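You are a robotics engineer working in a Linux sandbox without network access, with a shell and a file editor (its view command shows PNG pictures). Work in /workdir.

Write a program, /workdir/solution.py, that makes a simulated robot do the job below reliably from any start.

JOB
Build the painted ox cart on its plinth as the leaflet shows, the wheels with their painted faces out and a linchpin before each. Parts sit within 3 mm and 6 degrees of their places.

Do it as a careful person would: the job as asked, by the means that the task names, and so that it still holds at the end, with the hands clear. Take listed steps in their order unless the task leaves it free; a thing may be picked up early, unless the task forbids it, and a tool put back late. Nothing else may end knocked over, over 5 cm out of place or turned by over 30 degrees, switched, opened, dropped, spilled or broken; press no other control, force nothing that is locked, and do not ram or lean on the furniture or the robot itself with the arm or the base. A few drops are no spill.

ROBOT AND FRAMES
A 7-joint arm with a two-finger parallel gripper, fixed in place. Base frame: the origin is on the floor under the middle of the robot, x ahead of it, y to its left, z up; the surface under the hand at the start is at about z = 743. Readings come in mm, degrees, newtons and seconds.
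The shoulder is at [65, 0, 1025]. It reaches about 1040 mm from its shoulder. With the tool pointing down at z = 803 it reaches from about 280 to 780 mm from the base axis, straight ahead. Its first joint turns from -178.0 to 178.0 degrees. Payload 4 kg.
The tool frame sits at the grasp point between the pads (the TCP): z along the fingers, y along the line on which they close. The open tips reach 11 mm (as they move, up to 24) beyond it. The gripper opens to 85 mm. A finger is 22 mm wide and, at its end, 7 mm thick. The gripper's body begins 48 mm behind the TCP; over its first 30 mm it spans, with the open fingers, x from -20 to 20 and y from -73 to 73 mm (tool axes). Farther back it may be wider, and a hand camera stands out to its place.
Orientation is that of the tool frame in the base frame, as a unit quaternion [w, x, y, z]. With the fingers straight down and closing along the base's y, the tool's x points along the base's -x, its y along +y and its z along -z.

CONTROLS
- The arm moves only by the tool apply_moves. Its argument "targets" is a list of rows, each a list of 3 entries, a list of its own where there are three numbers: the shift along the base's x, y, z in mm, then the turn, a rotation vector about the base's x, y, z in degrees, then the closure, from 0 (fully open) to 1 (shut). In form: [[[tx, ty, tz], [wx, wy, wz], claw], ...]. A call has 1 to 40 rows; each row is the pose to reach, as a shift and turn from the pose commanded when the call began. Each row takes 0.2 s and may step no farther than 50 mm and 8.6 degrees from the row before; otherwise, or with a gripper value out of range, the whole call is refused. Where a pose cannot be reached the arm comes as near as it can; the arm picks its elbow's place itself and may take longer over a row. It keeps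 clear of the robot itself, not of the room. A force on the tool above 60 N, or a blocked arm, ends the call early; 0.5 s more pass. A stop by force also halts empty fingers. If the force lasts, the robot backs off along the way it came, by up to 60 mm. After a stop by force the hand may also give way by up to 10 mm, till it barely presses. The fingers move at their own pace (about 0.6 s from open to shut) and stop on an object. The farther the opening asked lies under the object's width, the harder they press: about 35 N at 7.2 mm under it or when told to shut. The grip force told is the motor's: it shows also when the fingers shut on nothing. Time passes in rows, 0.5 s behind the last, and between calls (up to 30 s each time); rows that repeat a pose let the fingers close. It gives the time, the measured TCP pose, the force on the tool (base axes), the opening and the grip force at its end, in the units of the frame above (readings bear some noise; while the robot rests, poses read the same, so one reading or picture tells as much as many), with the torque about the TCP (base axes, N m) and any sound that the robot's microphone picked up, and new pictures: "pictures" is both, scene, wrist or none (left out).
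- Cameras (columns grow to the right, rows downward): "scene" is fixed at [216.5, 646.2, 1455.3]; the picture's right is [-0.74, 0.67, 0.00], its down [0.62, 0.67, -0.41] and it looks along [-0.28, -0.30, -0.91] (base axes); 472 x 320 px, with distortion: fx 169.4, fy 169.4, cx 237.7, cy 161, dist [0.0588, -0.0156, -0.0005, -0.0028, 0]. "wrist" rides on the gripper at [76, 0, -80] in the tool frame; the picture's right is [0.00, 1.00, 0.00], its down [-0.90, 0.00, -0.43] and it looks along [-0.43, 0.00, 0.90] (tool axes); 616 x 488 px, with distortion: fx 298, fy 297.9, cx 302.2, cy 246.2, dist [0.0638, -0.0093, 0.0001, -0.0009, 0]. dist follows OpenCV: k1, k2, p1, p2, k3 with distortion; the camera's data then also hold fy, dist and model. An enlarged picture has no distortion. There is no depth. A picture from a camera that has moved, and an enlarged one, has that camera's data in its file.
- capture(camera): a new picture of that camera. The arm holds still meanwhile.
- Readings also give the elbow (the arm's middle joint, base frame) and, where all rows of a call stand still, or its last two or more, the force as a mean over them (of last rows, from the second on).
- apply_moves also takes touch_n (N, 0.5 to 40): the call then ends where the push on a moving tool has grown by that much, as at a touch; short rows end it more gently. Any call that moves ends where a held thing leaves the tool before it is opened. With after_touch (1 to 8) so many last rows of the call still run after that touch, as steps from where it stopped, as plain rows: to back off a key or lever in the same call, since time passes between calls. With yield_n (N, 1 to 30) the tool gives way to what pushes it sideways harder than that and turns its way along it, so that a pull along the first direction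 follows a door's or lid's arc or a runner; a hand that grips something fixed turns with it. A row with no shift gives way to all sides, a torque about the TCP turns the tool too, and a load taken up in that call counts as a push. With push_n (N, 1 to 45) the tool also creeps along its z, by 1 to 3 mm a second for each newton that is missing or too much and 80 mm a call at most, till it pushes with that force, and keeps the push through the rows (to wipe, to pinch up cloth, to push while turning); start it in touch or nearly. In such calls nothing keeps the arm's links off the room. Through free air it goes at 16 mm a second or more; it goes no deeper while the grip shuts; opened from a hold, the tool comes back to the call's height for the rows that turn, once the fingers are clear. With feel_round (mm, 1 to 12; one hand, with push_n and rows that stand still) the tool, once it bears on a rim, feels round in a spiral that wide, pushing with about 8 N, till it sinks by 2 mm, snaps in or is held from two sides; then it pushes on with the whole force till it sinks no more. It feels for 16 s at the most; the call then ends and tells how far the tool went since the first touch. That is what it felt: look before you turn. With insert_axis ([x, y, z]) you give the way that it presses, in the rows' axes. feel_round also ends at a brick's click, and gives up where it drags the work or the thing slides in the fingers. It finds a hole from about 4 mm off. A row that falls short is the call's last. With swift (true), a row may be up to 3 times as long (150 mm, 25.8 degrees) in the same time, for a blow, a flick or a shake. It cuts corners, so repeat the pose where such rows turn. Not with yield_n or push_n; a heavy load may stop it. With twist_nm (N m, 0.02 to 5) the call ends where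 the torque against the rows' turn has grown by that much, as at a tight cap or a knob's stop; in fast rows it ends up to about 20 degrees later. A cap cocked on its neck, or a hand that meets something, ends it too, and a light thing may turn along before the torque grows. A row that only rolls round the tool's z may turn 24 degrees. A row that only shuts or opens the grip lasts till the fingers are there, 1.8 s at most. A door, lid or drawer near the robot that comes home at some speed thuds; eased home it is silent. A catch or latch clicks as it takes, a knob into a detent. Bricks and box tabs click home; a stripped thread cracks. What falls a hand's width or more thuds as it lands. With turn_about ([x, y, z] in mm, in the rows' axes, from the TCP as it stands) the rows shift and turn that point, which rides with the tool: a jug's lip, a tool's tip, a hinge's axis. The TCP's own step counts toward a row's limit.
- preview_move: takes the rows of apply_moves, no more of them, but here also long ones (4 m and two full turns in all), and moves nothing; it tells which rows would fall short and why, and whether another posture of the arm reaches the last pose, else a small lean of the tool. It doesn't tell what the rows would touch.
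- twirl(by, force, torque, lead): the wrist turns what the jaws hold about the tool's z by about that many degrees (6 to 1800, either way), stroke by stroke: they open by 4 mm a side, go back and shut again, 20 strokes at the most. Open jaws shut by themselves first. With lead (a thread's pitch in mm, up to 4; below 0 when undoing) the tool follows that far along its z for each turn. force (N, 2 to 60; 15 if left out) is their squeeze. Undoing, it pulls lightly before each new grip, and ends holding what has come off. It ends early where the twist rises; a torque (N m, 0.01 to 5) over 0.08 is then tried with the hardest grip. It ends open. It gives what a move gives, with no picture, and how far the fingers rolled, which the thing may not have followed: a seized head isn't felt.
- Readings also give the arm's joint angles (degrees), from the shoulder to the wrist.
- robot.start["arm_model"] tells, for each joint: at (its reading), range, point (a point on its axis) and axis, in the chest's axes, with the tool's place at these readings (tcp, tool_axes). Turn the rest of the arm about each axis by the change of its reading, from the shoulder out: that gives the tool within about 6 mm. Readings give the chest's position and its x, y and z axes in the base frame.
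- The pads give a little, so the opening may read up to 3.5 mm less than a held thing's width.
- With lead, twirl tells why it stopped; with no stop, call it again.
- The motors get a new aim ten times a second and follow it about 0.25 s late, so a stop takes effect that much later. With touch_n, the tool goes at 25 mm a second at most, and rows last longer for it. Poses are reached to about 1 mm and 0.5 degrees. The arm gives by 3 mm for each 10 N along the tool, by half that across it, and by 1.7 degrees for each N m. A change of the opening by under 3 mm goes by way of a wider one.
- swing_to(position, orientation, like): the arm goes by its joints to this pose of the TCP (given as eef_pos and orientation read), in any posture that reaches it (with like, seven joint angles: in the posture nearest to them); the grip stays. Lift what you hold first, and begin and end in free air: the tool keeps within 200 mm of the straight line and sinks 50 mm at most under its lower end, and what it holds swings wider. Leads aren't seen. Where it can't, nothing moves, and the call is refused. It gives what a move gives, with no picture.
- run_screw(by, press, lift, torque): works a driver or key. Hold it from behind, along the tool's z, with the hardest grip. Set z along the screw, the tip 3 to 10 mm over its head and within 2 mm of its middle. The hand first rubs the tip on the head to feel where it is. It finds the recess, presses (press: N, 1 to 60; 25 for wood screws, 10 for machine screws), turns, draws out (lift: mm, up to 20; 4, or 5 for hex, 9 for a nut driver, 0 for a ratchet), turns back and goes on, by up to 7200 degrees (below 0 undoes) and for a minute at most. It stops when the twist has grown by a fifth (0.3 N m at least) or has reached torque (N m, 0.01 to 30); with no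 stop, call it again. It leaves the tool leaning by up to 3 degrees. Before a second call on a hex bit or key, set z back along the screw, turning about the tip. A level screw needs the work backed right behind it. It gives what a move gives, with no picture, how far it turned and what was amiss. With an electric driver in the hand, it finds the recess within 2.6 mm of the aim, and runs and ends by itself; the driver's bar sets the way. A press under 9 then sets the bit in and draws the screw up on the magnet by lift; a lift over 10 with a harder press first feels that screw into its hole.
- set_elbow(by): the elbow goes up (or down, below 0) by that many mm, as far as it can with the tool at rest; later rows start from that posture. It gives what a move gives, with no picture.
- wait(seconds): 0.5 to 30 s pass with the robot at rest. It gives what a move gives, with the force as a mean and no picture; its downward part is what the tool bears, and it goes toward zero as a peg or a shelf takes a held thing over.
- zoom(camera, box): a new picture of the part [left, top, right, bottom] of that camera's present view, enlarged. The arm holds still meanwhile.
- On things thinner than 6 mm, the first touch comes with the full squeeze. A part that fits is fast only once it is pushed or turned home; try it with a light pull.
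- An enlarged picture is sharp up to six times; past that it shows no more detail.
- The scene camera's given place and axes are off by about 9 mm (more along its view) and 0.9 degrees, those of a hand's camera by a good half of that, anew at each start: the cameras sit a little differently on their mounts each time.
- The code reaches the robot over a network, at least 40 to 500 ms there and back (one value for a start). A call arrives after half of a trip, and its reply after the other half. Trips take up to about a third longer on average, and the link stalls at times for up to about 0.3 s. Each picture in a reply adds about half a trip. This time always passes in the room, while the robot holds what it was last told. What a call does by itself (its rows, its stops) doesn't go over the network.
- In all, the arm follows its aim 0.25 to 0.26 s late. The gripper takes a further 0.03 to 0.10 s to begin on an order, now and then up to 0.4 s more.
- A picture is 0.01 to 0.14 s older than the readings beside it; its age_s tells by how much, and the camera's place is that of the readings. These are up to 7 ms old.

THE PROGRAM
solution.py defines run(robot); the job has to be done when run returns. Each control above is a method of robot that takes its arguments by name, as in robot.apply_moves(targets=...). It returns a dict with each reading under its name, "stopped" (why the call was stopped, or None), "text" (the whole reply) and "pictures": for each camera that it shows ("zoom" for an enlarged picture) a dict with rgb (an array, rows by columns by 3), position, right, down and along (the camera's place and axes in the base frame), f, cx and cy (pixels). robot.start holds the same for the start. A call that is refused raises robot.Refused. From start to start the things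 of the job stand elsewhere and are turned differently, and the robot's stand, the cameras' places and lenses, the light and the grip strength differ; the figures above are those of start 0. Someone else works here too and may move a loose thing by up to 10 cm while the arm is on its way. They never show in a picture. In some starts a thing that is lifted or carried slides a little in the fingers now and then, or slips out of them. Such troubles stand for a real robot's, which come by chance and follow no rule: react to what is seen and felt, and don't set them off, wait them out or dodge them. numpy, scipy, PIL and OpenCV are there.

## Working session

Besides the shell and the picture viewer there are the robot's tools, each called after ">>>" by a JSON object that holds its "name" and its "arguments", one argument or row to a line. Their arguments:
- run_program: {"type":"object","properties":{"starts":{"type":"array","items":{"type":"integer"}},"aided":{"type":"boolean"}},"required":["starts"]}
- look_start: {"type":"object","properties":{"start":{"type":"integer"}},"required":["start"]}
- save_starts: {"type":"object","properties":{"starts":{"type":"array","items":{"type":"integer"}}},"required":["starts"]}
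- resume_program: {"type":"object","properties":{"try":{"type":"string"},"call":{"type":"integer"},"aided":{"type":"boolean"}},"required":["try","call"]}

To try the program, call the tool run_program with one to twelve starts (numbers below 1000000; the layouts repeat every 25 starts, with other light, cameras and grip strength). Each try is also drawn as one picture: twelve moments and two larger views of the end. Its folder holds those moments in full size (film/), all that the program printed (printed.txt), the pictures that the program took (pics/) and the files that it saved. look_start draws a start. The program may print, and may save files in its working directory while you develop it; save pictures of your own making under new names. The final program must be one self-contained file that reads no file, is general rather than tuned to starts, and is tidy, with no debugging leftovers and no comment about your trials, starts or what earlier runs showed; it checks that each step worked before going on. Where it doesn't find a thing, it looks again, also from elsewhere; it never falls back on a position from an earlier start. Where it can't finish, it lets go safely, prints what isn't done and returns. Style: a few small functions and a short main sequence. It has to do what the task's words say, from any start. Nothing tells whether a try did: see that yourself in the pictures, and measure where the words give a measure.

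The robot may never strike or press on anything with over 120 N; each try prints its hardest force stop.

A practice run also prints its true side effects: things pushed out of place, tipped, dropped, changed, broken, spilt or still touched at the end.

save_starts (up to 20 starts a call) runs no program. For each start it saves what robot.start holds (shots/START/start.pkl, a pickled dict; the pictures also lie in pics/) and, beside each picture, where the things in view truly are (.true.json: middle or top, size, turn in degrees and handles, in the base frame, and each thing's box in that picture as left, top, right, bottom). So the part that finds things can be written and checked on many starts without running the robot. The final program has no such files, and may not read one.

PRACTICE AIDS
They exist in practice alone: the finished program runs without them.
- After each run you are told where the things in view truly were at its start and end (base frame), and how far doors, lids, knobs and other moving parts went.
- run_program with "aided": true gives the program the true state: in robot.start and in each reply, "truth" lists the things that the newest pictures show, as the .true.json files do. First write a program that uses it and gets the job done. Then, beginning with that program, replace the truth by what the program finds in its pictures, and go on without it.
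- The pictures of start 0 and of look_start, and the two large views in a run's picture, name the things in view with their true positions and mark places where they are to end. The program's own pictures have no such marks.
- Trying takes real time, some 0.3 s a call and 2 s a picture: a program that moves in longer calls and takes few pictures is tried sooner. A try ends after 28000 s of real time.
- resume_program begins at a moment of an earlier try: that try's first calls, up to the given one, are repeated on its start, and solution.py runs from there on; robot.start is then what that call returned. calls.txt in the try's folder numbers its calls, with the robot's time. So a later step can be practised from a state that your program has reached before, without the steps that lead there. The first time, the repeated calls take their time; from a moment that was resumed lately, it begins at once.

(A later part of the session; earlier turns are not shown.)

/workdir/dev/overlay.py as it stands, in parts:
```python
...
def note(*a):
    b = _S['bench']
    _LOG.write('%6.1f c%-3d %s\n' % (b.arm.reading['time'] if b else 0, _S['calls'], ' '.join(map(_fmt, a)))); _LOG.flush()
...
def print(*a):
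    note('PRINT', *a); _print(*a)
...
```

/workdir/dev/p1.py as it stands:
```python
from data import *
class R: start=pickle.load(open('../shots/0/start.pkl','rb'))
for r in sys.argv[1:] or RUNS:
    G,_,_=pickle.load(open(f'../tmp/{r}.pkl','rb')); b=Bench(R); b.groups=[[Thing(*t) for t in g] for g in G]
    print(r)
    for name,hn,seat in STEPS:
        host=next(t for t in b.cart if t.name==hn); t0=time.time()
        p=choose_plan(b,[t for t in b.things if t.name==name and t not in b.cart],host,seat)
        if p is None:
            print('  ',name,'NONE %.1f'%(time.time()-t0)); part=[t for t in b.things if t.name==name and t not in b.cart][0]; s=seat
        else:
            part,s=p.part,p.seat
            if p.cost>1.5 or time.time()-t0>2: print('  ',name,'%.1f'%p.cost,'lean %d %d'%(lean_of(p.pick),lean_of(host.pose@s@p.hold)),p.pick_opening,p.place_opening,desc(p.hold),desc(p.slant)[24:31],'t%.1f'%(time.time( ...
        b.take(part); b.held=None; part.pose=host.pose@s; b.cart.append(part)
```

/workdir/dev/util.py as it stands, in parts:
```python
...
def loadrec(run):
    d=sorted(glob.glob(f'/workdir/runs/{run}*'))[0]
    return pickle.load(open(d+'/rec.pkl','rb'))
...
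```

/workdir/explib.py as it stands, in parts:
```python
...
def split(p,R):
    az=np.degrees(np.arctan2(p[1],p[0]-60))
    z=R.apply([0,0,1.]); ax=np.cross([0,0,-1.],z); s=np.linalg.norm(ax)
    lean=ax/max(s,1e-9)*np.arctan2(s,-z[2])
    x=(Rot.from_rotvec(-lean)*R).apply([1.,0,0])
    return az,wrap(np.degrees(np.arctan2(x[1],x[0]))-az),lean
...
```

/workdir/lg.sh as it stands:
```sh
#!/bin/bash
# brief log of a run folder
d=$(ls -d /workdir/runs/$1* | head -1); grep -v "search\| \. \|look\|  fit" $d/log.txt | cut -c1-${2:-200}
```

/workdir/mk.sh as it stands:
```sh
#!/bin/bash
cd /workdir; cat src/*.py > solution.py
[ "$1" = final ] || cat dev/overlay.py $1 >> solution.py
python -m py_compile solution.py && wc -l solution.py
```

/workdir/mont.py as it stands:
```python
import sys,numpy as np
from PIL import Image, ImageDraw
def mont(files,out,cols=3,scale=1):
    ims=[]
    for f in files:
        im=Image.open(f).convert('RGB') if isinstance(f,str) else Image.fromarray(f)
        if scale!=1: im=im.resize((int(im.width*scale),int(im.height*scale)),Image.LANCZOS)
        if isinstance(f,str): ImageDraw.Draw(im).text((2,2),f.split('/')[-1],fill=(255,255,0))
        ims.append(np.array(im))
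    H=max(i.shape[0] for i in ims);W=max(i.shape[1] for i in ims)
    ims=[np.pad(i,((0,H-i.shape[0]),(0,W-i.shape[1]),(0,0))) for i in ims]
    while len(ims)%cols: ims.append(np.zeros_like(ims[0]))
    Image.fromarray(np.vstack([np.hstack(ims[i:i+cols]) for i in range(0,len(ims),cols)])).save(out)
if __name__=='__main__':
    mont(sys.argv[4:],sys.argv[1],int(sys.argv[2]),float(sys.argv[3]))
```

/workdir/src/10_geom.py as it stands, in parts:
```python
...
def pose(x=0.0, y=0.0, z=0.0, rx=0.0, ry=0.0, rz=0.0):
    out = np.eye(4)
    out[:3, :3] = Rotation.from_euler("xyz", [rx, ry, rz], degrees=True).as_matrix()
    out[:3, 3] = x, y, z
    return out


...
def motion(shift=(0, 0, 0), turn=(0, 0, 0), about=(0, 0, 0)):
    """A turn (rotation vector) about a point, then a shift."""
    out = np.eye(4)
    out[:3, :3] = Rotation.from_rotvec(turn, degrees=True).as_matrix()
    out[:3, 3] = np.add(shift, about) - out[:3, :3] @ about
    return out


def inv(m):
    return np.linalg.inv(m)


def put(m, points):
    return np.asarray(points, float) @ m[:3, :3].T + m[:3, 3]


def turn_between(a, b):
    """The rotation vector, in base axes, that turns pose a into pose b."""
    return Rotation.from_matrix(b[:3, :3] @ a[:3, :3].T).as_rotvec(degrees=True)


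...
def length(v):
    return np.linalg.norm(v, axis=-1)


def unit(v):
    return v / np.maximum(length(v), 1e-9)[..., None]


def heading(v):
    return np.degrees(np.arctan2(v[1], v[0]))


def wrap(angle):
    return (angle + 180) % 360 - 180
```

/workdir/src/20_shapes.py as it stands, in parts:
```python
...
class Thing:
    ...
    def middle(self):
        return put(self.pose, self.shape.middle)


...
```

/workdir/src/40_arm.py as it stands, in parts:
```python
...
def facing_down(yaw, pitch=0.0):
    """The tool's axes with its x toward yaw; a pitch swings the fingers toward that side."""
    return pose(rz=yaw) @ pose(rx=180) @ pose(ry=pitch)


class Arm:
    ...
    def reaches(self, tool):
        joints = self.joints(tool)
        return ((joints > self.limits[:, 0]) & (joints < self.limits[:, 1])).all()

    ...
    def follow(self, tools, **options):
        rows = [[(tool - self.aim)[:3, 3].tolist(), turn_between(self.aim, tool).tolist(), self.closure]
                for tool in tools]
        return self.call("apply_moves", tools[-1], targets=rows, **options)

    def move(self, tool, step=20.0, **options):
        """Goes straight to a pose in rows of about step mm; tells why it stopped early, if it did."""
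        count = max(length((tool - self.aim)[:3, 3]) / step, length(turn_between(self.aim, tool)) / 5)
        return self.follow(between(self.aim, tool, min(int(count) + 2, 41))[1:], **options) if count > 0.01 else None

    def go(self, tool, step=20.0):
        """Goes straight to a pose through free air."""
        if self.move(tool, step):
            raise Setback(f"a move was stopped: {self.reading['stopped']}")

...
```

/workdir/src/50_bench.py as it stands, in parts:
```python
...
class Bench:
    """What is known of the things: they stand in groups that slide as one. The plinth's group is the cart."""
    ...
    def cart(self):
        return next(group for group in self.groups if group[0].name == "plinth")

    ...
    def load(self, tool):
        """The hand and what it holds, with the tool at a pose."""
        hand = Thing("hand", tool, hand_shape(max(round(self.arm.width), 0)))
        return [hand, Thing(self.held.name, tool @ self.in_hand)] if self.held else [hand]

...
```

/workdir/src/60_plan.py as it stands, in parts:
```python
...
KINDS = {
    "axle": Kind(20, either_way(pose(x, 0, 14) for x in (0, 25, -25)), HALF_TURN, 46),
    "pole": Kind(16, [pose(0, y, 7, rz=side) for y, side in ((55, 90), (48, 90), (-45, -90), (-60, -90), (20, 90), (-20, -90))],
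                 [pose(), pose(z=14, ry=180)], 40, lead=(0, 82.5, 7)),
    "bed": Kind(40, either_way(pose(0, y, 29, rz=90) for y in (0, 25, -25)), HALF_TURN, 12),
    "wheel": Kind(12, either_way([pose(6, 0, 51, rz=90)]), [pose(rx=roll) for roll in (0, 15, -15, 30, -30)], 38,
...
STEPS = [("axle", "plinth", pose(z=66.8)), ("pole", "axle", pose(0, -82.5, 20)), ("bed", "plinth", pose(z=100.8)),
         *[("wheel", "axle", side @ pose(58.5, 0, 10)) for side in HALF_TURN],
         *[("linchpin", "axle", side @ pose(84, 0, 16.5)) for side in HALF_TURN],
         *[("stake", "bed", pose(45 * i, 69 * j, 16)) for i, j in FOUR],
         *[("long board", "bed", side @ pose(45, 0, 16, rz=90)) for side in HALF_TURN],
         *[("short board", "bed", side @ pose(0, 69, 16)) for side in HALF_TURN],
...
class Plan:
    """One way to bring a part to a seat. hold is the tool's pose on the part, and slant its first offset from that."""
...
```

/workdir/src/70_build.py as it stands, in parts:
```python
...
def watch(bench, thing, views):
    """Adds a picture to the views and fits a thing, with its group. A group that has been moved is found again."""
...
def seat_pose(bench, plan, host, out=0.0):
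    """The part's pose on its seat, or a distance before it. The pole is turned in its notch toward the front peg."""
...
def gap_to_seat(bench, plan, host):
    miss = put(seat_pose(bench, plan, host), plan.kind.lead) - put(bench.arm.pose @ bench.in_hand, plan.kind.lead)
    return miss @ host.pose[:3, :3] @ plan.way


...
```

```bash
cd /workdir && grep -l "push_n\|feel_round\|yield_n" runs/*/solution.py; grep -h "push_n\|feel_round\|yield_n" runs/*/printed.txt runs/*/calls.txt | head; cat runs/018_start7/calls.txt | sed -n 170,178p | cut -c1-250; cat runs/018_start7/printed.txt | head -20; ./lg.sh 018_start7 170 | head -70
```

```text
runs/014_start15/solution.py
runs/015_start15/solution.py
runs/016_start15/solution.py
runs/017_start15/solution.py
runs/018_start2/solution.py
runs/018_start3/solution.py
runs/018_start5/solution.py
runs/018_start7/solution.py
170 336.8 s apply_moves
171 337.0 s capture
172 338.5 s apply_moves
173 338.7 s capture
174 340.4 s apply_moves
175 342.5 s apply_moves
176 342.7 s capture
177 344.1 s apply_moves
178 345.0 s apply_moves
The axle is not where it was; looking for it.
  59.2 c23  mount [-3.3 3.9 -5.6 | 0.3 0.0 0.5] [1.21 1.18 1.11] plinth 0.87 z1.2; axle 0.95 z0.0; pole 0.96 z0.1; bed 0.93 z0.4; yoke 0.91 z0.9; board rack 0.83 z0.4; st
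  59.2 c23  mount [-3.3 3.9 -5.7 | 0.3 0.0 0.5] [1.21 1.18 1.11] plinth 0.87 z1.2; axle 0.94 z-0.0; pole 0.96 z0.2; bed 0.93 z0.5; yoke 0.91 z0.9; board rack 0.83 z0.4; s
  59.2 c23  plan axle 0.25 [649.4 54.5 773.4 | 180.0 0.0 122.9] 36 36
 109.8 c35  setback the axle had been moved
 109.8 c35  plan axle 0.00 [667.4 -6.0 773.4 | 180.0 0.0 -56.0] 36 36
 151.5 c59  gap -2.42 (0, 0) [-0.9 -0.3 -2.4 | 0.0 -1.1 0.2]
 156.1 c63  seated [-1.0 -0.4 -2.4 | -0.0 -1.1 0.2]
 156.1 c63  plan pole 0.50 [531.2 124.2 769.3 | 180.0 0.0 -134.0] 32 32
 193.6 c88  gap 1.34 (0, 0) [0.2 0.5 0.9 | 0.3 0.1 0.1]
 198.1 c92  seated [0.1 -0.2 -1.2 | -0.3 -0.3 0.1]
 198.1 c92  plan bed 0.82 [792.2 86.5 787.0 | -180.0 10.0 144.5] 56 56
 252.4 c120 gap -1.26 (0, 0) [-0.4 0.6 -1.3 | 0.1 0.0 0.1]
 257.1 c124 seated [-1.2 0.1 -2.0 | -0.0 0.0 0.0]
 257.1 c124 plan wheel 0.12 [553.9 0.7 872.1 | 180.0 0.0 -124.8] 28 28
 298.1 c147 gap 0.30 (0, 0) [0.3 -0.3 -0.0 | -0.3 -0.8 0.1]
 302.7 c151 seated [-0.7 -0.4 0.1 | 0.1 0.2 0.1]
 302.7 c151 plan wheel 1.05 [269.6 290.6 872.4 | 180.0 0.0 52.6] 28 28
 342.5 c176 gap 37.83 (0, 0) [37.8 1.5 0.4 | -0.0 -0.1 0.1]
 346.9 c180 gap 37.94 (0, 0) [37.9 1.1 -0.2 | 0.8 -0.4 0.2]
 351.5 c184 gap 37.80 (np.float64(0.7), np.float64(0.0)) [37.8 -0.5 -0.2 | 0.4 -0.5 0.4]
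 355.8 c188 gap 37.87 (np.float64(-0.7), np.float64(8.572527594031472e-17)) [37.9 1.2 0.8 | 0.2 -0.1 -0.1]
 360.3 c192 gap 37.77 (np.float64(4.286263797015736e-17), np.float64(0.7)) [37.8 -0.7 1.2 | -0.0 -0.3 0.2]
 364.9 c196 gap 37.91 (np.float64(-1.2858791391047207e-16), np.float64(-0.7)) [37.9 -0.0 -1.5 | -0.0 -0.5 0.2]
 369.5 c200 gap 37.83 (np.float64(0.4949747468305833), np.float64(0.4949747468305832)) [37.8 -0.3 1.2 | 0.5 -0.8 0.5]
 374.1 c204 gap 37.85 (np.float64(-0.49497474683058335), np.float64(-0.4949747468305832)) [37.8 2.2 -0.6 | 0.4 -0.6 0.7]
 378.6 c208 gap 37.77 (np.float64(-0.4949747468305832), np.float64(0.4949747468305833)) [37.8 -1.1 0.3 | 0.2 -0.7 0.5]
 383.3 c212 gap 37.91 (np.float64(0.4949747468305831), np.float64(-0.49497474683058335)) [37.9 0.9 -1.1 | 0.2 -0.5 0.5]
 387.7 c216 gap 37.80 (np.float64(1.4), np.float64(0.0)) [37.8 -2.1 1.1 | 0.1 -0.2 -0.1]
 392.2 c220 gap 37.87 (np.float64(-1.4), np.float64(1.7145055188062944e-16)) [37.9 2.6 -1.0 | 0.0 -0.4 0.2]
 396.6 c224 gap 37.78 (np.float64(8.572527594031472e-17), np.float64(1.4)) [37.8 -0.5 1.1 | 0.0 -0.8 0.6]
 401.1 c228 gap 37.83 (np.float64(-2.5717582782094415e-16), np.float64(-1.4)) [37.8 -0.3 -2.1 | 0.1 -0.4 0.3]
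 405.7 c232 gap 37.94 (np.float64(0.9899494936611666), np.float64(0.9899494936611664)) [37.9 -0.8 -0.3 | 0.1 -0.6 0.4]
 410.1 c236 gap 37.97 (np.float64(-0.9899494936611667), np.float64(-0.9899494936611664)) [38.0 1.4 -2.7 | 0.3 -0.7 0.3]
 416.7 c240 gap 22.84 (np.float64(-0.9899494936611664), np.float64(0.9899494936611666)) [22.8 -0.4 0.8 | -0.0 -0.5 -0.5]
 421.0 c244 gap 22.79 (np.float64(0.9899494936611662), np.float64(-0.9899494936611667)) [22.8 -0.3 0.5 | -0.3 -0.5 -0.7]
 422.9 c245 setback the wheel does not go home
 422.9 c245 cpu 50.77
```

```bash
cd /workdir && cat > dev/resume.py <<'EOF'
import glob
def restore(robot, run, call, closure=1.0):
    R = pickle.load(open(sorted(glob.glob(f'/workdir/runs/{run}*'))[0] + '/rec.pkl', 'rb'))
    r = next((r for r in R if r['call'] > call), R[-1])
    b = Bench(robot); b.groups = [[Thing(*t) for t in g] for g in r['groups']]; b.lens.mount = r['mount']; b.lens.gains = r['gains']
    b.arm.closure = closure; _S['calls'] = call
    if r['held']: b.held = Thing(r['held'], r['tool'] @ r['in_hand']); b.in_hand = r['in_hand']
    return b
EOF
cat > /tmp/e.py <<'EOF'
def _run(robot):
    b = restore(robot, '018_start7', 174); arm = b.arm
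    host = next(t for t in b.cart if t.name == 'axle')
    part = b.held
    seats = [s for n, h, s in STEPS if n == 'wheel']
    seat = min(seats, key=lambda s: length((host.pose @ s - part.pose)[:3, 3]))
    twin = min(KINDS['wheel'].twins, key=lambda t: length(turn_between(host.pose @ seat @ t, part.pose)))
    plan = Plan(part, inv(b.in_hand), np.eye(4), seat, twin, 0)
    way = host.pose[:3, :3] @ plan.way
    side = unit(np.cross([0, 0, 1], way))
    def rel(): return inv(seat_pose(b, plan, host)) @ arm.pose @ b.in_hand
    def report(tag):
        watch(b, host, []); note(tag, rel(), 'plinth', b.cart[0].pose)
    report('start')
    P0 = arm.pose
    def to(out, dy, dz):
        arm.aim = arm.pose
        t = motion(side * dy + [0, 0, dz]) @ seat_pose(b, plan, host, out) @ inv(b.in_hand)
        arm.go(t, 3)
    def back():
        g = gap_to_seat(b, plan, host); arm.aim = arm.pose
        arm.move(motion(-way * (42 - g)) @ arm.aim, 2, touch_n=8)
    for k, (dy, dz, opts) in enumerate([(2, 0, dict(push_n=3, feel_round=4)), (0, -2, dict(push_n=5, feel_round=3)), (-1.5, 1.5, dict(push_n=2, feel_round=3))]):
        to(40, dy, dz); note('at', rel())
        arm.follow([arm.aim] * 2, insert_axis=way.tolist(), **opts)
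        report('felt')
        back()
    to(39, 2, 0)
    rows = [motion(side * r * np.cos(a) + [0, 0, r * np.sin(a)]) @ arm.aim for a, r in zip(np.linspace(0, 5 * np.pi, 40), np.linspace(0, 3, 40))]
    try:
        arm.follow(rows, insert_axis=way.tolist(), push_n=2)
        note('TXT', arm.reading['text'][:600])
    except robot.Refused as e: note('ref', e)
    report('spiral')
EOF
cat dev/resume.py /tmp/e.py > /tmp/x.py; ./mk.sh /tmp/x.py
```

```text
1205 solution.py
```

>>> {"name": "resume_program", "arguments": {
  "try": "018_start7",
  "call": 174
}}

```text
start 7: the program ran to its end; ended at 394 s after 16 calls; force stops 0; side effects: ox wheel0 is still touched; picture: runs/019_start7/film.png
truly, at the start (base frame, mm): cart plinth middle [453.0, 227.0, 805.0], turned -43.0 degrees; cart axle middle [649.0, 53.0, 760.0], turned 123.0 degrees; cart pole middle [562.0, 155.0, 750.0], turned -44.0 degrees; cart bed middle [814.0, 69.0, 768.0], turned -126.0 degrees; cart wheel middle [267.0, 291.0, 804.0], turned 142.0 degrees; cart wheel middle [556.0, -2.0, 804.0], turned 145.0 degrees; linchpin middle [180.0, 307.0, 749.0], turned 58.0 degrees; linchpin middle [346.0, 378.0, 749.0], turned 3.0 degrees; grooved stake middle [80.0, 424.0, 796.0], turned -36.0 degrees; grooved stake middle [108.0, 463.0, 796.0], turned -36.0 degrees; grooved stake middle [118.0, 396.0, 796.0], turned -36.0 degrees; grooved stake middle [147.0, 435.0, 796.0], turned -36.0 degrees; long cart board middle [319.0, 574.0, 778.0], turned -55.0 degrees; short cart board middle [247.0, 523.0, 778.0], turned -55.0 degrees; long cart board middle [355.0, 600.0, 778.0], turned -55.0 degrees; short cart board middle [283.0, 549.0, 778.0], turned -55.0 degrees
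truly, at the end (base frame, mm): cart plinth middle [453.0, 227.0, 805.0], turned -43.0 degrees; cart axle middle [506.0, 283.0, 827.0], turned 138.0 degrees; cart pole middle [450.0, 223.0, 837.0], turned -43.0 degrees; cart bed middle [506.0, 283.0, 869.0], turned 138.0 degrees; cart wheel middle [438.0, 345.0, 819.0], turned 150.0 degrees; cart wheel middle [557.0, 238.0, 819.0], turned 49.0 degrees; linchpin middle [180.0, 307.0, 749.0], turned 58.0 degrees; linchpin middle [346.0, 378.0, 749.0], turned 3.0 degrees; grooved stake middle [80.0, 424.0, 796.0], turned -36.0 degrees; grooved stake middle [108.0, 463.0, 796.0], turned -36.0 degrees; grooved stake middle [118.0, 396.0, 796.0], turned -36.0 degrees; grooved stake middle [147.0, 435.0, 796.0], turned -36.0 degrees; long cart board middle [319.0, 574.0, 778.0], turned -55.0 degrees; short cart board middle [247.0, 523.0, 778.0], turned -55.0 degrees; long cart board middle [355.0, 600.0, 778.0], turned -55.0 degrees; short cart board middle [283.0, 549.0, 778.0], turned -55.0 degrees
```

```bash
cd /workdir && grep -v "  fit\|look" runs/019_start7/log.txt | cut -c1-900
```

```text
 340.4 c175 start [41.1 0.5 -0.3 | -0.6 0.1 -0.4] plinth [506.3 283.7 745.4 | 0.0 0.0 -42.9]
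 342.4 c176    . apply (2, [3.0, 1.5, 0.3], 1.0)  [429.1 355.7 884.4 | 179.6 1.6 47.5] e [-0.4  0.2 -0.9] w12.0 F [0.3, 0.2, -0.4] 
 342.4 c176 at [40.2 -1.8 -0.9 | 0.1 0.3 0.1]
 349.8 c177    . apply (2, [0.0, 0.0, 0.0], 1.0) {'insert_axis': [0.7380105389868431, -0.6747233637200555, 0.00942479679573573], 'push_n': 3, 'feel_round': 4} [445.7 343.2 888.0 | -178.3 1.8 48.1] e [ 16.2 -12.3   2.7] w12.0 F [-0.9, 1.1, 0.9] stopped in row 2: it sank and bears again, or is held from two sides; the c
 349.8 c177      TEXT time: 349.8 / eef_pos: [445.7, 343.2, 888.0] / orientation: [-0.007, 0.913, 0.407, -0.02] / ft_force: [-0.9, 1.1, 0.9] / mean force: [-1.36, 1.06, -0.21] / ft_torque: [0.07, 0.06, -0.01] / gripper_width: 12.0 / grasp_force: 36.1 / joint angles: [39.8, 37.7, -1.5, 83.1, -0.6, 61.2, 7.4] / elbow: [262.5, 160.9, 1357.7] / joints allow a turn about the tool's z of: [230.0, -210.0] / the tool went since the first touch: [13.9, -9.8, 3.2] / chest position: [0.0, -0.0, 1024.8] / chest axes: [[1.0, 0.0, 0.0001], [0.0, 1.0, 0.0], [-0.0001, 0.0, 1.0]] / stopped in row 2: it sank and bears again, or is held from two sides; the commanded pose is now the measured one
 349.8 c178 felt [23.1 -1.4 0.8 | 1.6 -2.0 0.4] plinth [507.0 283.1 745.7 | 0.0 0.0 -42.7]
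 353.5 c179    . apply (10, [-13.9, 12.7, -0.2], 1.0) {'touch_n': 8} [431.9 356.0 887.7 | -178.4 1.7 48.1] e [ 0.1  0.1 -0.1] w12.0 F [0.5, 0.4, -1.3] 
 354.6 c180    . apply (2, [-2.6, -2.3, -2.8], 1.0)  [429.6 354.0 885.0 | 179.6 0.3 47.5] e [0.3 0.3 0.1] w12.0 F [0.5, -0.5, -0.9] 
 354.6 c180 at [39.9 -0.3 -1.9 | 0.1 0.0 -0.1]
 363.1 c181    . apply (2, [0.0, 0.0, 0.0], 1.0) {'insert_axis': [0.7380105389868431, -0.6747233637200555, 0.00942479679573573], 'push_n': 5, 'feel_round': 3} [452.9 333.8 888.5 | -175.0 0.3 47.5] e [ 23.6 -19.9   3.6] w12.0 F [-1.2, 1.9, -0.6] stopped in row 2: it sank and bears again, or is held from two sides; the c
 363.1 c181      TEXT time: 363.1 / eef_pos: [452.9, 333.8, 888.5] / orientation: [-0.039, 0.914, 0.402, -0.02] / ft_force: [-1.2, 1.9, -0.6] / mean force: [-2.24, 2.08, -0.31] / ft_torque: [-0.1, -0.07, -0.03] / gripper_width: 12.0 / grasp_force: 36.1 / joint angles: [35.2, 37.1, -3.4, 84.4, -3.3, 59.7, 11.2] / elbow: [268.9, 141.3, 1362.3] / joints allow a turn about the tool's z of: [230.0, -210.0] / the tool went since the first touch: [21.6, -18.2, 3.3] / chest position: [0.0, -0.0, 1024.8] / chest axes: [[1.0, 0.0, 0.0], [0.0, 1.0, 0.0], [0.0, 0.0, 1.0]] / stopped in row 2: it sank and bears again, or is held from two sides; the commanded pose is now the measured one
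 363.1 c182 felt [15.5 -0.9 0.6 | 0.1 -5.8 0.1] plinth [506.7 283.4 745.7 | 0.0 0.0 -42.9]
 367.5 c183    . apply (14, [-19.5, 17.9, -0.2], 1.0) {'touch_n': 8} [433.9 351.9 888.8 | -174.7 0.3 47.5] e [0.5 0.2 0.5] w12.0 F [0.0, -0.1, -0.7] 
 368.6 c184    . apply (2, [-5.9, 1.2, 0.2], 1.0)  [428.2 352.7 889.3 | 179.0 0.1 47.5] e [ 0.2 -0.4  0.3] w12.0 F [-0.3, -0.6, -1.2] 
 368.6 c184 at [39.4 1.5 1.8 | -0.1 0.2 0.2]
 377.7 c185    . apply (2, [0.0, 0.0, 0.0], 1.0) {'insert_axis': [0.7380105389868431, -0.6747233637200555, 0.00942479679573573], 'push_n': 2, 'feel_round': 3} [458.7 325.6 888.8 | 179.9 -1.4 47.8] e [ 30.7 -27.5  -0.2] w12.0 F [-0.3, 1.9, -1.3] stopped in row 2: it sank and bears again, or is held from two sides; the c
 377.7 c185      TEXT time: 377.7 / eef_pos: [458.7, 325.6, 888.8] / orientation: [-0.004, 0.914, 0.405, 0.012] / ft_force: [-0.3, 1.9, -1.3] / mean force: [-0.06, 0.34, -0.69] / ft_torque: [0.02, 0.03, 0.0] / gripper_width: 12.0 / grasp_force: 36.3 / joint angles: [38.1, 35.2, -1.4, 87.6, 0.8, 55.7, 8.1] / elbow: [256.2, 143.7, 1369.6] / joints allow a turn about the tool's z of: [230.0, -210.0] / the tool went since the first touch: [27.9, -25.1, 0.3] / chest position: [0.0, -0.0, 1024.8] / chest axes: [[1.0, 0.0, 0.0], [0.0, 1.0, 0.0], [0.0, 0.0, 1.0]] / stopped in row 2: it sank and bears again, or is held from two sides; the commanded pose is now the measured one
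 377.7 c186 felt [-0.4 -0.7 1.2 | -1.6 -0.7 -0.0] plinth [506.9 283.8 745.6 | 0.0 0.0 -42.3]
 383.8 c187    . apply (22, [-31.3, 28.6, -0.4], 1.0) {'touch_n': 8} [426.9 354.3 889.3 | 179.9 -1.4 47.8] e [-0.5  0.1  0.9] w12.0 F [0.5, 0.4, 0.6] 
 384.9 c188    . apply (2, [3.9, 0.5, -2.0], 1.0)  [430.7 355.4 886.5 | 179.3 -0.1 47.8] e [-0.1  0.6 -0.8] w12.0 F [-0.6, -0.3, -0.4] 
 393.6 c189    . apply (40, [-2.0, -2.2, 0.0], 1.0) {'insert_axis': [0.7380105389868431, -0.6747233637200555, 0.00942479679573573], 'push_n': 2} [439.9 343.6 888.2 | 179.1 -0.2 47.9] e [11.1 -9.   0.9] w12.0 F [0.5, 2.2, 0.2] 
 393.6 c189 TXT time: 393.6
eef_pos: [439.9, 343.6, 888.2]
orientation: [0.006, 0.914, 0.406, 0.005]
ft_force: [0.5, 2.2, 0.2]
ft_torque: [0.1, -0.07, 0.0]
gripper_width: 12.0
grasp_force: 35.3
joint angles: [41.8, 35.8, -1.2, 86.7, 1.9, 57.3, 4.2]
elbow: [245.5, 158.8, 1367.1]
joints allow a turn about the tool's z of: [230.0, -210.0]
chest position: [0.0, -0.0, 1024.8]
chest axes: [[1.0, 0.0, 0.0], [0.0, 1.0, 0.0], [0.0, 0.0, 1.0]]
 393.6 c190 spiral [24.6 -0.1 0.6 | -0.3 0.3 -0.1] plinth [507.2 283.4 745.8 | 0.0 0.0 -42.3]
 393.6 c190 cpu 2.79
```

```bash
cd /workdir && grep -B8 -A3 "left the tool" runs/018_start2/log.txt | grep -v " fit" | cut -c1-700 | head -14; echo; grep -B6 -A2 "left the tool" runs/017_start15/log.txt | grep -v " fit" | cut -c1-700 | head -12; for r in 016 017 018_start3 018_start5; do echo $r; ./lg.sh $r 110 | grep -c "plan "; done
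```

```text
  97.8 c31     . apply (11, [0.0, 0.0, -30.8], 0.58) {'touch_n': 4} [489.8 -369.6 772.5 | -179.8 -0.1 84.9] e [ 0.1  0.4 -0.9] w36.4 F [0.5, -0.3, -0.9] 
  99.0 c32     . apply (2, [0.0, 0.0, 0.0], 1.0)  [488.8 -370.1 772.7 | -179.8 -0.1 84.9] e [-0.9 -0.1 -0.7] w20.0 F [0.2, 0.2, 0.5] 
 101.0 c33     . apply (7, [0.0, 0.0, 25.0], 1.0)  [490.3 -369.8 799.4 | -179.9 -0.1 84.9] e [0.6 0.2 1. ] w20.0 F [-0.3, -0.7, -0.1] 
 101.9 c34     . apply (2, [0.0, 0.0, 25.1], 1.0)  [490.0 -369.6 824.0 | -179.8 -0.1 84.9] e [0.3 0.4 0.6] w20.0 F [-0.5, -1.3, -0.1] 
 101.9 c35    look 12
 103.8 c36     . apply (5, [0.0, 0.0, 93.5], 1.0)  [490.0 -369.0 917.2 | -179.9 -0.1 84.9] e [0.3 1.  0.3] w0.0 F [-0.2, 0.3, 0.2] 
 103.8 c36       TEXT time: 103.8 / eef_pos: [490.0, -369.0, 917.2] / orientation: [-0.001, 0.738, 0.675, 0.0] / ft_force: [-0.2, 0.3, 0.2] / ft_torque: [0.05, 0.01, -0.03] / gripper_width: 0.0 / grasp_force: 29.0 / joint angles: [-42.0, 40.9, -2.3, 70.8, 1.6, 68.4, 124.5] / elbow: [263.0, -187.5, 1342.2] / joints allow a turn about the tool's z of: [340.0, -80.0] / chest position: [-0.0, -0.0, 1024.8] / chest axes: [[1.0, 0.0, 0.0], [0.0, 1.0, 0.0], [0.0, 0.0, 1.0]] / heard: thud
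 104.5 c37     . swing   [490.0 -369.0 916.9 | -179.8 -0.1 84.9] e [ -17.9 -165.4   -6.6] w0.0 F [0.2, 0.1, 0.0] the held thing left the tool; the commanded pose is now the measured one
 104.5 c37       TEXT time: 104.5 / eef_pos: [490.0, -369.0, 916.9] / orientation: [-0.002, 0.738, 0.675, -0.001] / ft_force: [0.2, 0.1, 0.0] / ft_torque: [0.01, 0.02, 0.01] / gripper_width: 0.0 / grasp_force: 29.1 / joint angles: [-42.0, 41.0, -2.3, 70.8, 1.6, 68.5, 124.5] / elbow: [263.0, -187.5, 1342.2] / chest position: [-0.0, -0.0, 1024.8] / chest axes: [[1.0, 0.0, 0.0], [0.0, 1.0, 0.0], [0.0, 0.0, 1.0]] / stopped: the held thing left the tool; the commanded pose is now the measured one
 104.5 c37  setback a swing was stopped: the held thing left the tool; the commanded pose is now the measured one
 104.5 c37  DROPPED axle
 106.1 c38     . apply (2, [0.0, 0.0, 0.0], 0.0)  [490.0 -369.0 916.9 | -179.8 -0.1 84.9] e [0. 0. 0.] w85.0 F [-0.8, 0.5, -0.4] 
 113.1 c39     . swing   [502.4 -379.4 1017.3 | 179.9 -15.0 -40.6] e [ 0.   0.2 -0.5] w85.0 F [0.1, 0.2, 0.6] 

 200.1 c91     . apply (2, [0.0, 0.0, 0.0], 1.0)  [464.1 -496.5 787.4 | 179.9 0.0 -137.5] e [-0.3  0.5  0.9] w39.9 F [-0.7, 1.1, 0.6] 
 202.2 c92     . apply (7, [0.0, 0.0, 25.0], 1.0)  [465.2 -496.7 811.7 | -180.0 0.0 -137.5] e [0.8 0.3 0.2] w39.9 F [0.9, -0.1, -2.1] 
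 203.3 c93     . apply (2, [0.0, 0.0, 25.2], 1.0)  [464.4 -497.1 836.3 | 179.9 0.1 -137.5] e [ 0.  -0.1 -0.4] w39.9 F [-0.1, -0.2, -2.3] 
 203.3 c94    look 28
 205.3 c95     . apply (5, [0.0, 0.0, 95.7], 1.0)  [462.8 -496.2 933.3 | 179.9 0.0 -137.5] e [-1.6  0.8  0.9] w39.9 F [0.7, 0.0, -1.3] 
 209.1 c96     . swing   [600.9 -158.8 937.5 | 179.9 -0.1 -41.6] e [  22.  -160.     0.5] w0.3 F [1.7, 4.3, 1.0] the held thing left the tool; the commanded pose is now the measured one
 209.1 c96       TEXT time: 209.1 / eef_pos: [600.9, -158.8, 937.5] / orientation: [0.001, 0.935, -0.355, 0.001] / ft_force: [1.7, 4.3, 1.0] / ft_torque: [-0.4, 0.13, 0.02] / gripper_width: 0.3 / grasp_force: 31.0 / joint angles: [-16.7, 39.3, -0.5, 69.8, 0.4, 70.8, -25.3] / elbow: [315.3, -81.4, 1348.0] / chest position: [0.2, 0.3, 1024.9] / chest axes: [[1.0, 0.0002, -0.0001], [-0.0002, 1.0, -0.0003], [0.0001, 0.0003, 1.0]] / heard: thud / stopped: the held thing left the tool; the commanded pose is now the measured one
 209.1 c96  setback a swing was stopped: the held thing left the tool; the commanded pose is now the measured one
 209.1 c96  cpu 40.97
016
3
017
3
018_start3
6
018_start5
7
```

```bash
cd /workdir/dev && cat data.py; cat > p2.py <<'EOF'
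from data import *
for run in ['018_start2','018_start3','018_start5']:
    R=loadrec(run); r=R[9]
    pickle.dump((r['groups'],None,None),open(f'../tmp/{run}.pkl','wb'))
EOF
python p2.py; python p1.py 010_start0 010_start4 011_start12 011_start15 011_start17 013_start1 013_start7 013_start8 018_start2 018_start3 018_start5 2>&1 | cut -c1-150
```

```text
from util import *
RUNS=['010_start0','010_start4','011_start15','011_start17','011_start12','013_start1','013_start8','013_start7']
def logviews(run,lens=None):
    lens=lens or Lens(); L=pickle.load(open(f'/workdir/runs/{run}/log.pkl','rb')); out=[]
    for l in L:
        v=View(l['pic'],lens,[Thing('hand',l['tool'],hand_shape(85))]); v.tag=l['tag']; v.truth=l['truth']; v.tool=l['tool']; out.append(v)
    return out
def truth(vs):
    T={}
    for v in vs:
        for t in v.truth: T.setdefault((t['name'],tuple(t['centre'])),t)
    return list(T.values())
010_start0
   linchpin 9.1 lean 20 70 28 28   -22.4     0.0   17.7 |  180.0  -70.0    0.0     0.0 t2.6
   linchpin NONE 15.7
   stake 0.1 lean 0 0 34 34     0.0     0.0   59.2 |  180.0    0.0    0.0     0.0 t3.5
   stake 0.3 lean 10 10 34 34     2.8     0.0   58.9 |  180.0   10.0    0.0     0.0 t2.9
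   long board 2.2 lean 20 20 21 21    25.5     0.0   62.2 |  180.0   20.0    0.0     0.0 t0.6
   yoke 23.1 lean 14 0 32 32     0.0     0.0   33.2 |  180.0    0.0    0.0   -14.0 t0.5
010_start4
   linchpin 9.0 lean 20 70 28 28   -22.3     0.0   17.6 |  180.0   70.0  180.0     0.0 t2.6
   linchpin 16.5 lean 21 70 28 28   -23.9     0.0   18.2 |  180.0   70.0  180.0    -7.0 t5.2
   stake 0.0 lean 0 0 34 34     0.0     0.0   59.2 |  180.0    0.0    0.0     0.0 t3.3
   stake 0.0 lean 0 0 34 34     0.0     0.0   59.2 |  180.0    0.0    0.0     0.0 t2.8
   long board 5.6 lean 7 0 21 21     0.0     0.0   67.2 |  180.0    0.0    0.0     7.0 t1.0
   long board 22.4 lean 14 0 21 21    -0.0    -0.0   67.2 |  180.0    0.0  180.0   -14.0 t0.4
   yoke 2.1 lean 10 10 32 32     2.8     0.0   33.0 |  180.0   10.0    0.0     0.0 t0.7
011_start12
   linchpin 8.8 lean 20 70 28 28   -21.9     0.0   17.5 |  180.0   70.0  180.0     0.0 t1.2
   linchpin NONE 0.3
   stake 0.0 lean 0 0 34 34     0.0     0.0   59.2 |  180.0    0.0    0.0     0.0 t2.6
   stake 0.1 lean 0 0 34 34     0.0     0.0   59.2 |  180.0    0.0    0.0     0.0 t2.7
   yoke 6.3 lean 7 0 32 32     0.0     0.0   33.2 |  180.0    0.0    0.0    -7.0 t0.3
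011_start15
   axle 7.6 lean 21 20 36 36    -6.1    -0.0   30.8 |  180.0   20.0  180.0    -7.0 t0.5
   linchpin 8.9 lean 20 70 28 28   -22.2     0.0   17.6 |  180.0  -70.0    0.0     0.0 t1.4
   linchpin 16.6 lean 21 70 28 28   -24.0     0.0   18.2 |  180.0  -70.0    0.0    -7.0 t0.5
   stake 0.0 lean 0 0 34 34     0.0     0.0   59.2 |  180.0    0.0    0.0     0.0 t3.7
   stake 0.0 lean 0 0 34 34     0.0     0.0   59.2 |  180.0    0.0    0.0     0.0 t2.9
   short board 0.0 lean 0 0 21 21     0.0     0.0   67.2 |  180.0    0.0    0.0     0.0 t2.2
011_start17
   bed 46.3 lean 22 10 56 56     0.0     2.5   43.2 |  180.0  -10.0  -90.0   -20.0 t0.4
   linchpin 11.2 lean 30 59 28 22   -21.9     0.0   22.1 |  180.0  -60.0    0.0     0.0 t13.3
   linchpin 8.6 lean 19 70 28 28   -21.7     0.0   17.4 |  180.0   70.0  180.0     0.0 t1.4
   stake 0.0 lean 0 0 34 34     0.0     0.0   59.2 |  180.0    0.0    0.0     0.0 t3.5
   short board 0.0 lean 0 0 21 21     0.0     0.0   67.2 |  180.0    0.0    0.0     0.0 t2.1
   short board NONE 0.7
013_start1
   linchpin 9.1 lean 19 70 28 28   -22.4     0.0   17.6 |  180.0  -70.0    0.0     0.0 t1.2
   linchpin NONE 3.7
   stake 0.0 lean 0 0 34 34     0.0     0.0   59.2 |  180.0    0.0    0.0     0.0 t3.8
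   stake 0.0 lean 0 0 34 34     0.0     0.0   59.2 |  180.0    0.0    0.0     0.0 t3.1
   stake 0.0 lean 0 0 34 34     0.0     0.0   59.2 |  180.0    0.0    0.0     0.0 t2.1
   long board 5.6 lean 7 0 21 21    -0.0    -0.0   67.2 |  180.0    0.0  180.0    -7.0 t0.5
013_start7
   linchpin 9.0 lean 20 70 28 28   -22.4     0.0   17.6 |  180.0  -70.0    0.0     0.0 t1.4
   linchpin 10.7 lean 20 70 22 28   -22.4     0.0   12.1 |  180.0  -70.0    0.0     0.0 t5.6
   stake 0.0 lean 0 0 34 34     0.0     0.0   59.2 |  180.0    0.0    0.0     0.0 t4.0
   stake 0.0 lean 0 0 34 34     0.0     0.0   59.2 |  180.0    0.0    0.0     0.0 t2.9
   short board 0.0 lean 0 0 21 21     0.0     0.0   67.2 |  180.0    0.0    0.0     0.0 t2.3
013_start8
   linchpin 11.2 lean 19 70 28 22   -22.5     0.0   17.7 |  180.0  -70.0    0.0     0.0 t11.5
   linchpin 8.9 lean 20 70 28 28   -22.2     0.0   17.6 |  180.0  -70.0    0.0     0.0 t0.6
   stake 0.0 lean 0 0 34 34     0.0     0.0   59.2 |  180.0    0.0    0.0     0.0 t3.6
   long board 5.8 lean 12 10 21 21     2.8    -0.0   67.0 |  180.0  -10.0  180.0    -7.0 t0.6
   short board NONE 0.6
   yoke 47.2 lean 22 10 32 32    -2.9     0.0   33.7 |  180.0  -10.0    0.0   -20.0 t1.2
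018_start2
   linchpin 9.9 lean 20 70 28 28   -22.2     0.0   17.6 |  180.0   70.0  180.0     0.0 t3.5
   linchpin 20.0 lean 21 70 22 28   -24.6     0.0   18.4 |  180.0   70.0  180.0     7.0 t14.0
   stake 0.0 lean 0 0 34 34     0.0     0.0   59.2 |  180.0    0.0    0.0     0.0 t3.6
   stake 0.0 lean 0 0 34 34     0.0     0.0   59.2 |  180.0    0.0    0.0     0.0 t2.8
   yoke 2.1 lean 10 10 32 32    -2.8    -0.0   33.0 |  180.0   10.0  180.0     0.0 t0.9
018_start3
   linchpin 11.6 lean 20 70 28 22   -22.3     0.0   17.6 |  180.0  -70.0    0.0     0.0 t5.1
   linchpin NONE 2.1
   stake 0.9 lean 10 9 34 34    -2.8     0.0   58.9 |  180.0  -10.0    0.0     0.0 t2.4
   stake 0.0 lean 0 0 34 34     0.0     0.0   59.2 |  180.0    0.0    0.0     0.0 t2.7
   long board 4.3 lean 29 29 21 21    28.1    -0.0   61.0 |  180.0  -30.0  180.0     0.0 t0.4
   short board NONE 1.0
   yoke 47.1 lean 22 9 32 32    -3.0     0.0   33.8 |  180.0  -10.0    0.0   -20.0 t2.4
018_start5
   linchpin 9.1 lean 20 70 28 28   -22.4     0.0   17.6 |  180.0   70.0  180.0     0.0 t1.1
   linchpin NONE 14.5
   stake 0.0 lean 0 0 34 34     0.0     0.0   59.2 |  180.0    0.0    0.0     0.0 t3.4
   stake 0.0 lean 0 0 34 34     0.0     0.0   59.2 |  180.0    0.0    0.0     0.0 t2.5
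   long board 2.2 lean 20 20 21 21    25.5    -0.0   62.2 |  180.0  -20.0  180.0     0.0 t0.5
   yoke 54.0 lean 43 39 32 32    12.5     0.0   31.9 |  180.0   40.0    0.0    20.0 t1.0
```

```bash
cd /workdir/dev && cat > p3.py <<'EOF'
from data import *
class R: start=pickle.load(open('../shots/0/start.pkl','rb'))
b=Bench(R); print(b.arm.links,b.arm.shoulder,b.arm.limits.T)
def need(tool):
    for t in np.arange(0,40,1.):
        for s in (1,-1):
            if b.arm.reaches(tool@pose(z=20)@pose(rx=s*t)@pose(z=-20)): return t
    return 99
for r in '010_start0 010_start4 011_start12 011_start15 011_start17 013_start1 013_start7 013_start8 018_start2 018_start3 018_start5'.split():
    G,_,_=pickle.load(open(f'../tmp/{r}.pkl','rb')); b.groups=[[Thing(*t) for t in g] for g in G]
    P=b.cart[0].pose; out=[]
    for nm,at in [('rear',pose(0,69,168)),('front',pose(0,-69,168)),('L',pose(45,0,168,rz=90)),('R',pose(-45,0,168,rz=90)),('yoke',pose(0,-210,112))]:
        res=[]
        for up in (0,72):
            res.append(min(need(P@at@pose(z=up)@pose(rz=h)@facing_down(0,p)@pose(z=-16)) for h in (0,180) for p in (-30,-15,0,15,30)))
        out.append('%s r%d %d/%d'%(nm,length((P@at)[:2,3]-b.arm.shoulder[:2]),*res))
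    far=['%s r%d'%(t.name,length(t.middle[:2]-b.arm.shoulder[:2])) for t in b.things if t.name in KINDS and length(t.middle[:2]-b.arm.shoulder[:2])>720]
    print(r[4:],'; '.join(out),'|',far)
EOF
python p3.py
```

```text
[420.8  314.41 309.5 ] [  59.9    0.  1024.7] [[-167. -118. -167.   19. -167. -109. -167.]
 [ 167.  118.  167.  141.  167.  109.  167.]]
start0 rear r605 0/0; front r468 0/0; L r532 0/0; R r544 0/0; yoke r329 0/0 | ['yoke r795', 'long board r757']
start4 rear r662 0/0; front r525 0/0; L r592 0/0; R r598 0/0; yoke r384 0/0 | ['yoke r727', 'long board r741', 'long board r785']
start12 rear r626 0/0; front r488 0/0; L r559 0/0; R r558 0/0; yoke r347 0/0 | ['yoke r753']
start15 rear r597 0/0; front r463 0/0; L r542 0/0; R r521 0/0; yoke r329 0/0 | ['axle r779']
start17 rear r721 1/5; front r585 0/0; L r663 0/0; R r646 0/0; yoke r449 0/0 | ['bed r834']
start1 rear r614 0/0; front r477 0/0; L r552 0/0; R r542 0/0; yoke r337 0/0 | ['bed r738', 'long board r737']
start7 rear r589 0/0; front r455 0/0; L r534 0/0; R r514 0/0; yoke r320 0/0 | ['bed r757']
start8 rear r738 6/9; front r601 0/0; L r677 0/0; R r665 0/0; yoke r463 0/0 | ['bed r730', 'yoke r841', 'long board r741', 'linchpin r747']
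start2 rear r543 0/0; front r407 0/0; L r484 0/0; R r470 0/0; yoke r270 0/0 | []
start3 rear r739 8/11; front r602 0/0; L r676 0/0; R r669 0/0; yoke r462 0/0 | ['yoke r839', 'long board r746', 'long board r784', 'linchpin r879']
start5 rear r445 0/0; front r580 0/0; L r504 0/0; R r524 0/0; yoke r718 0/2 | ['bed r727', 'long board r726', 'long board r764']
```

```bash
cd /workdir/dev && cat > p4.py <<'EOF'
from util import *
for s in range(25):
    T={}
    for f in glob.glob(f'../shots/{s}/**/*.true.json',recursive=True):
        d=json.load(open(f)); d=d if isinstance(d,list) else d.get('things',d)
        for t in d: T[(t['name'],tuple(t.get('centre') or t.get('middle')))]=t
    pl=[t for k,t in T.items() if 'plinth' in k[0]]
    if s==0: print(pl[0])
    t=pl[0]; c=np.array(t.get('centre') or t.get('middle')); yaw=t.get('turn_deg',t.get('yaw',t.get('turn')))
    P=pose(*c[:2],743,rz=yaw)@pose(0,77.5,0); sh=np.array([60,0])
    r=lambda at:length(put(P,at)[:2]-sh)
    far=['%s %d'%(k[0].replace('cart ',''),length(np.array(k[1][:2])-sh)) for k in T if length(np.array(k[1][:2])-sh)>740]
    print(s,'rear %d axle %d yoke %d  off %d'%(r([0,69,0]),r([0,0,0]),r([0,-210,0]),wrap(heading(P[:2,1])-heading(P[:2,3]-sh))),far)
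EOF
python p4.py
```

```text
{'name': 'cart plinth', 'centre': [322.0, 379.0, 805.0], 'size': [176.0, 315.0, 123.0], 'yaw': -44.0, 'tilt': 0, 'foot_top_z': [743.0, 866.0], 'box': [140, 163, 200, 250]}
0 rear 605 axle 537 yoke 330  off -8 ['long board 758']
1 rear 614 axle 545 yoke 337  off 6 []
2 rear 544 axle 475 yoke 270  off 8 []
3 rear 739 axle 670 yoke 461  off 4 ['long board 746', 'long board 785']
4 rear 662 axle 593 yoke 384  off -4 ['long board 741', 'long board 785']
5 rear 446 axle 512 yoke 718  off -166 ['long board 765']
6 rear 533 axle 464 yoke 258  off 8 []
7 rear 595 axle 528 yoke 329  off 14 ['bed 757']
8 rear 738 axle 669 yoke 463  off 8 ['linchpin 746', 'long board 741']
9 rear 665 axle 597 yoke 391  off 9 []
10 rear 684 axle 615 yoke 406  off -2 []
11 rear 360 axle 429 yoke 639  off 179 []
12 rear 626 axle 557 yoke 347  off 0 []
13 rear 728 axle 659 yoke 450  off -5 ['long board 740', 'long board 775']
14 rear 307 axle 376 yoke 585  off -176 []
15 rear 596 axle 529 yoke 328  off 13 ['axle 779']
16 rear 642 axle 574 yoke 371  off 11 ['bed 780']
17 rear 720 axle 652 yoke 448  off 11 ['bed 834']
18 rear 660 axle 592 yoke 383  off -4 []
19 rear 297 axle 365 yoke 574  off -174 []
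20 rear 572 axle 503 yoke 294  off -3 []
21 rear 654 axle 585 yoke 376  off 3 ['bed 740']
22 rear 260 axle 328 yoke 538  off -175 []
23 rear 553 axle 487 yoke 294  off 17 []
24 rear 428 axle 496 yoke 704  off -170 ['long board 766']
```

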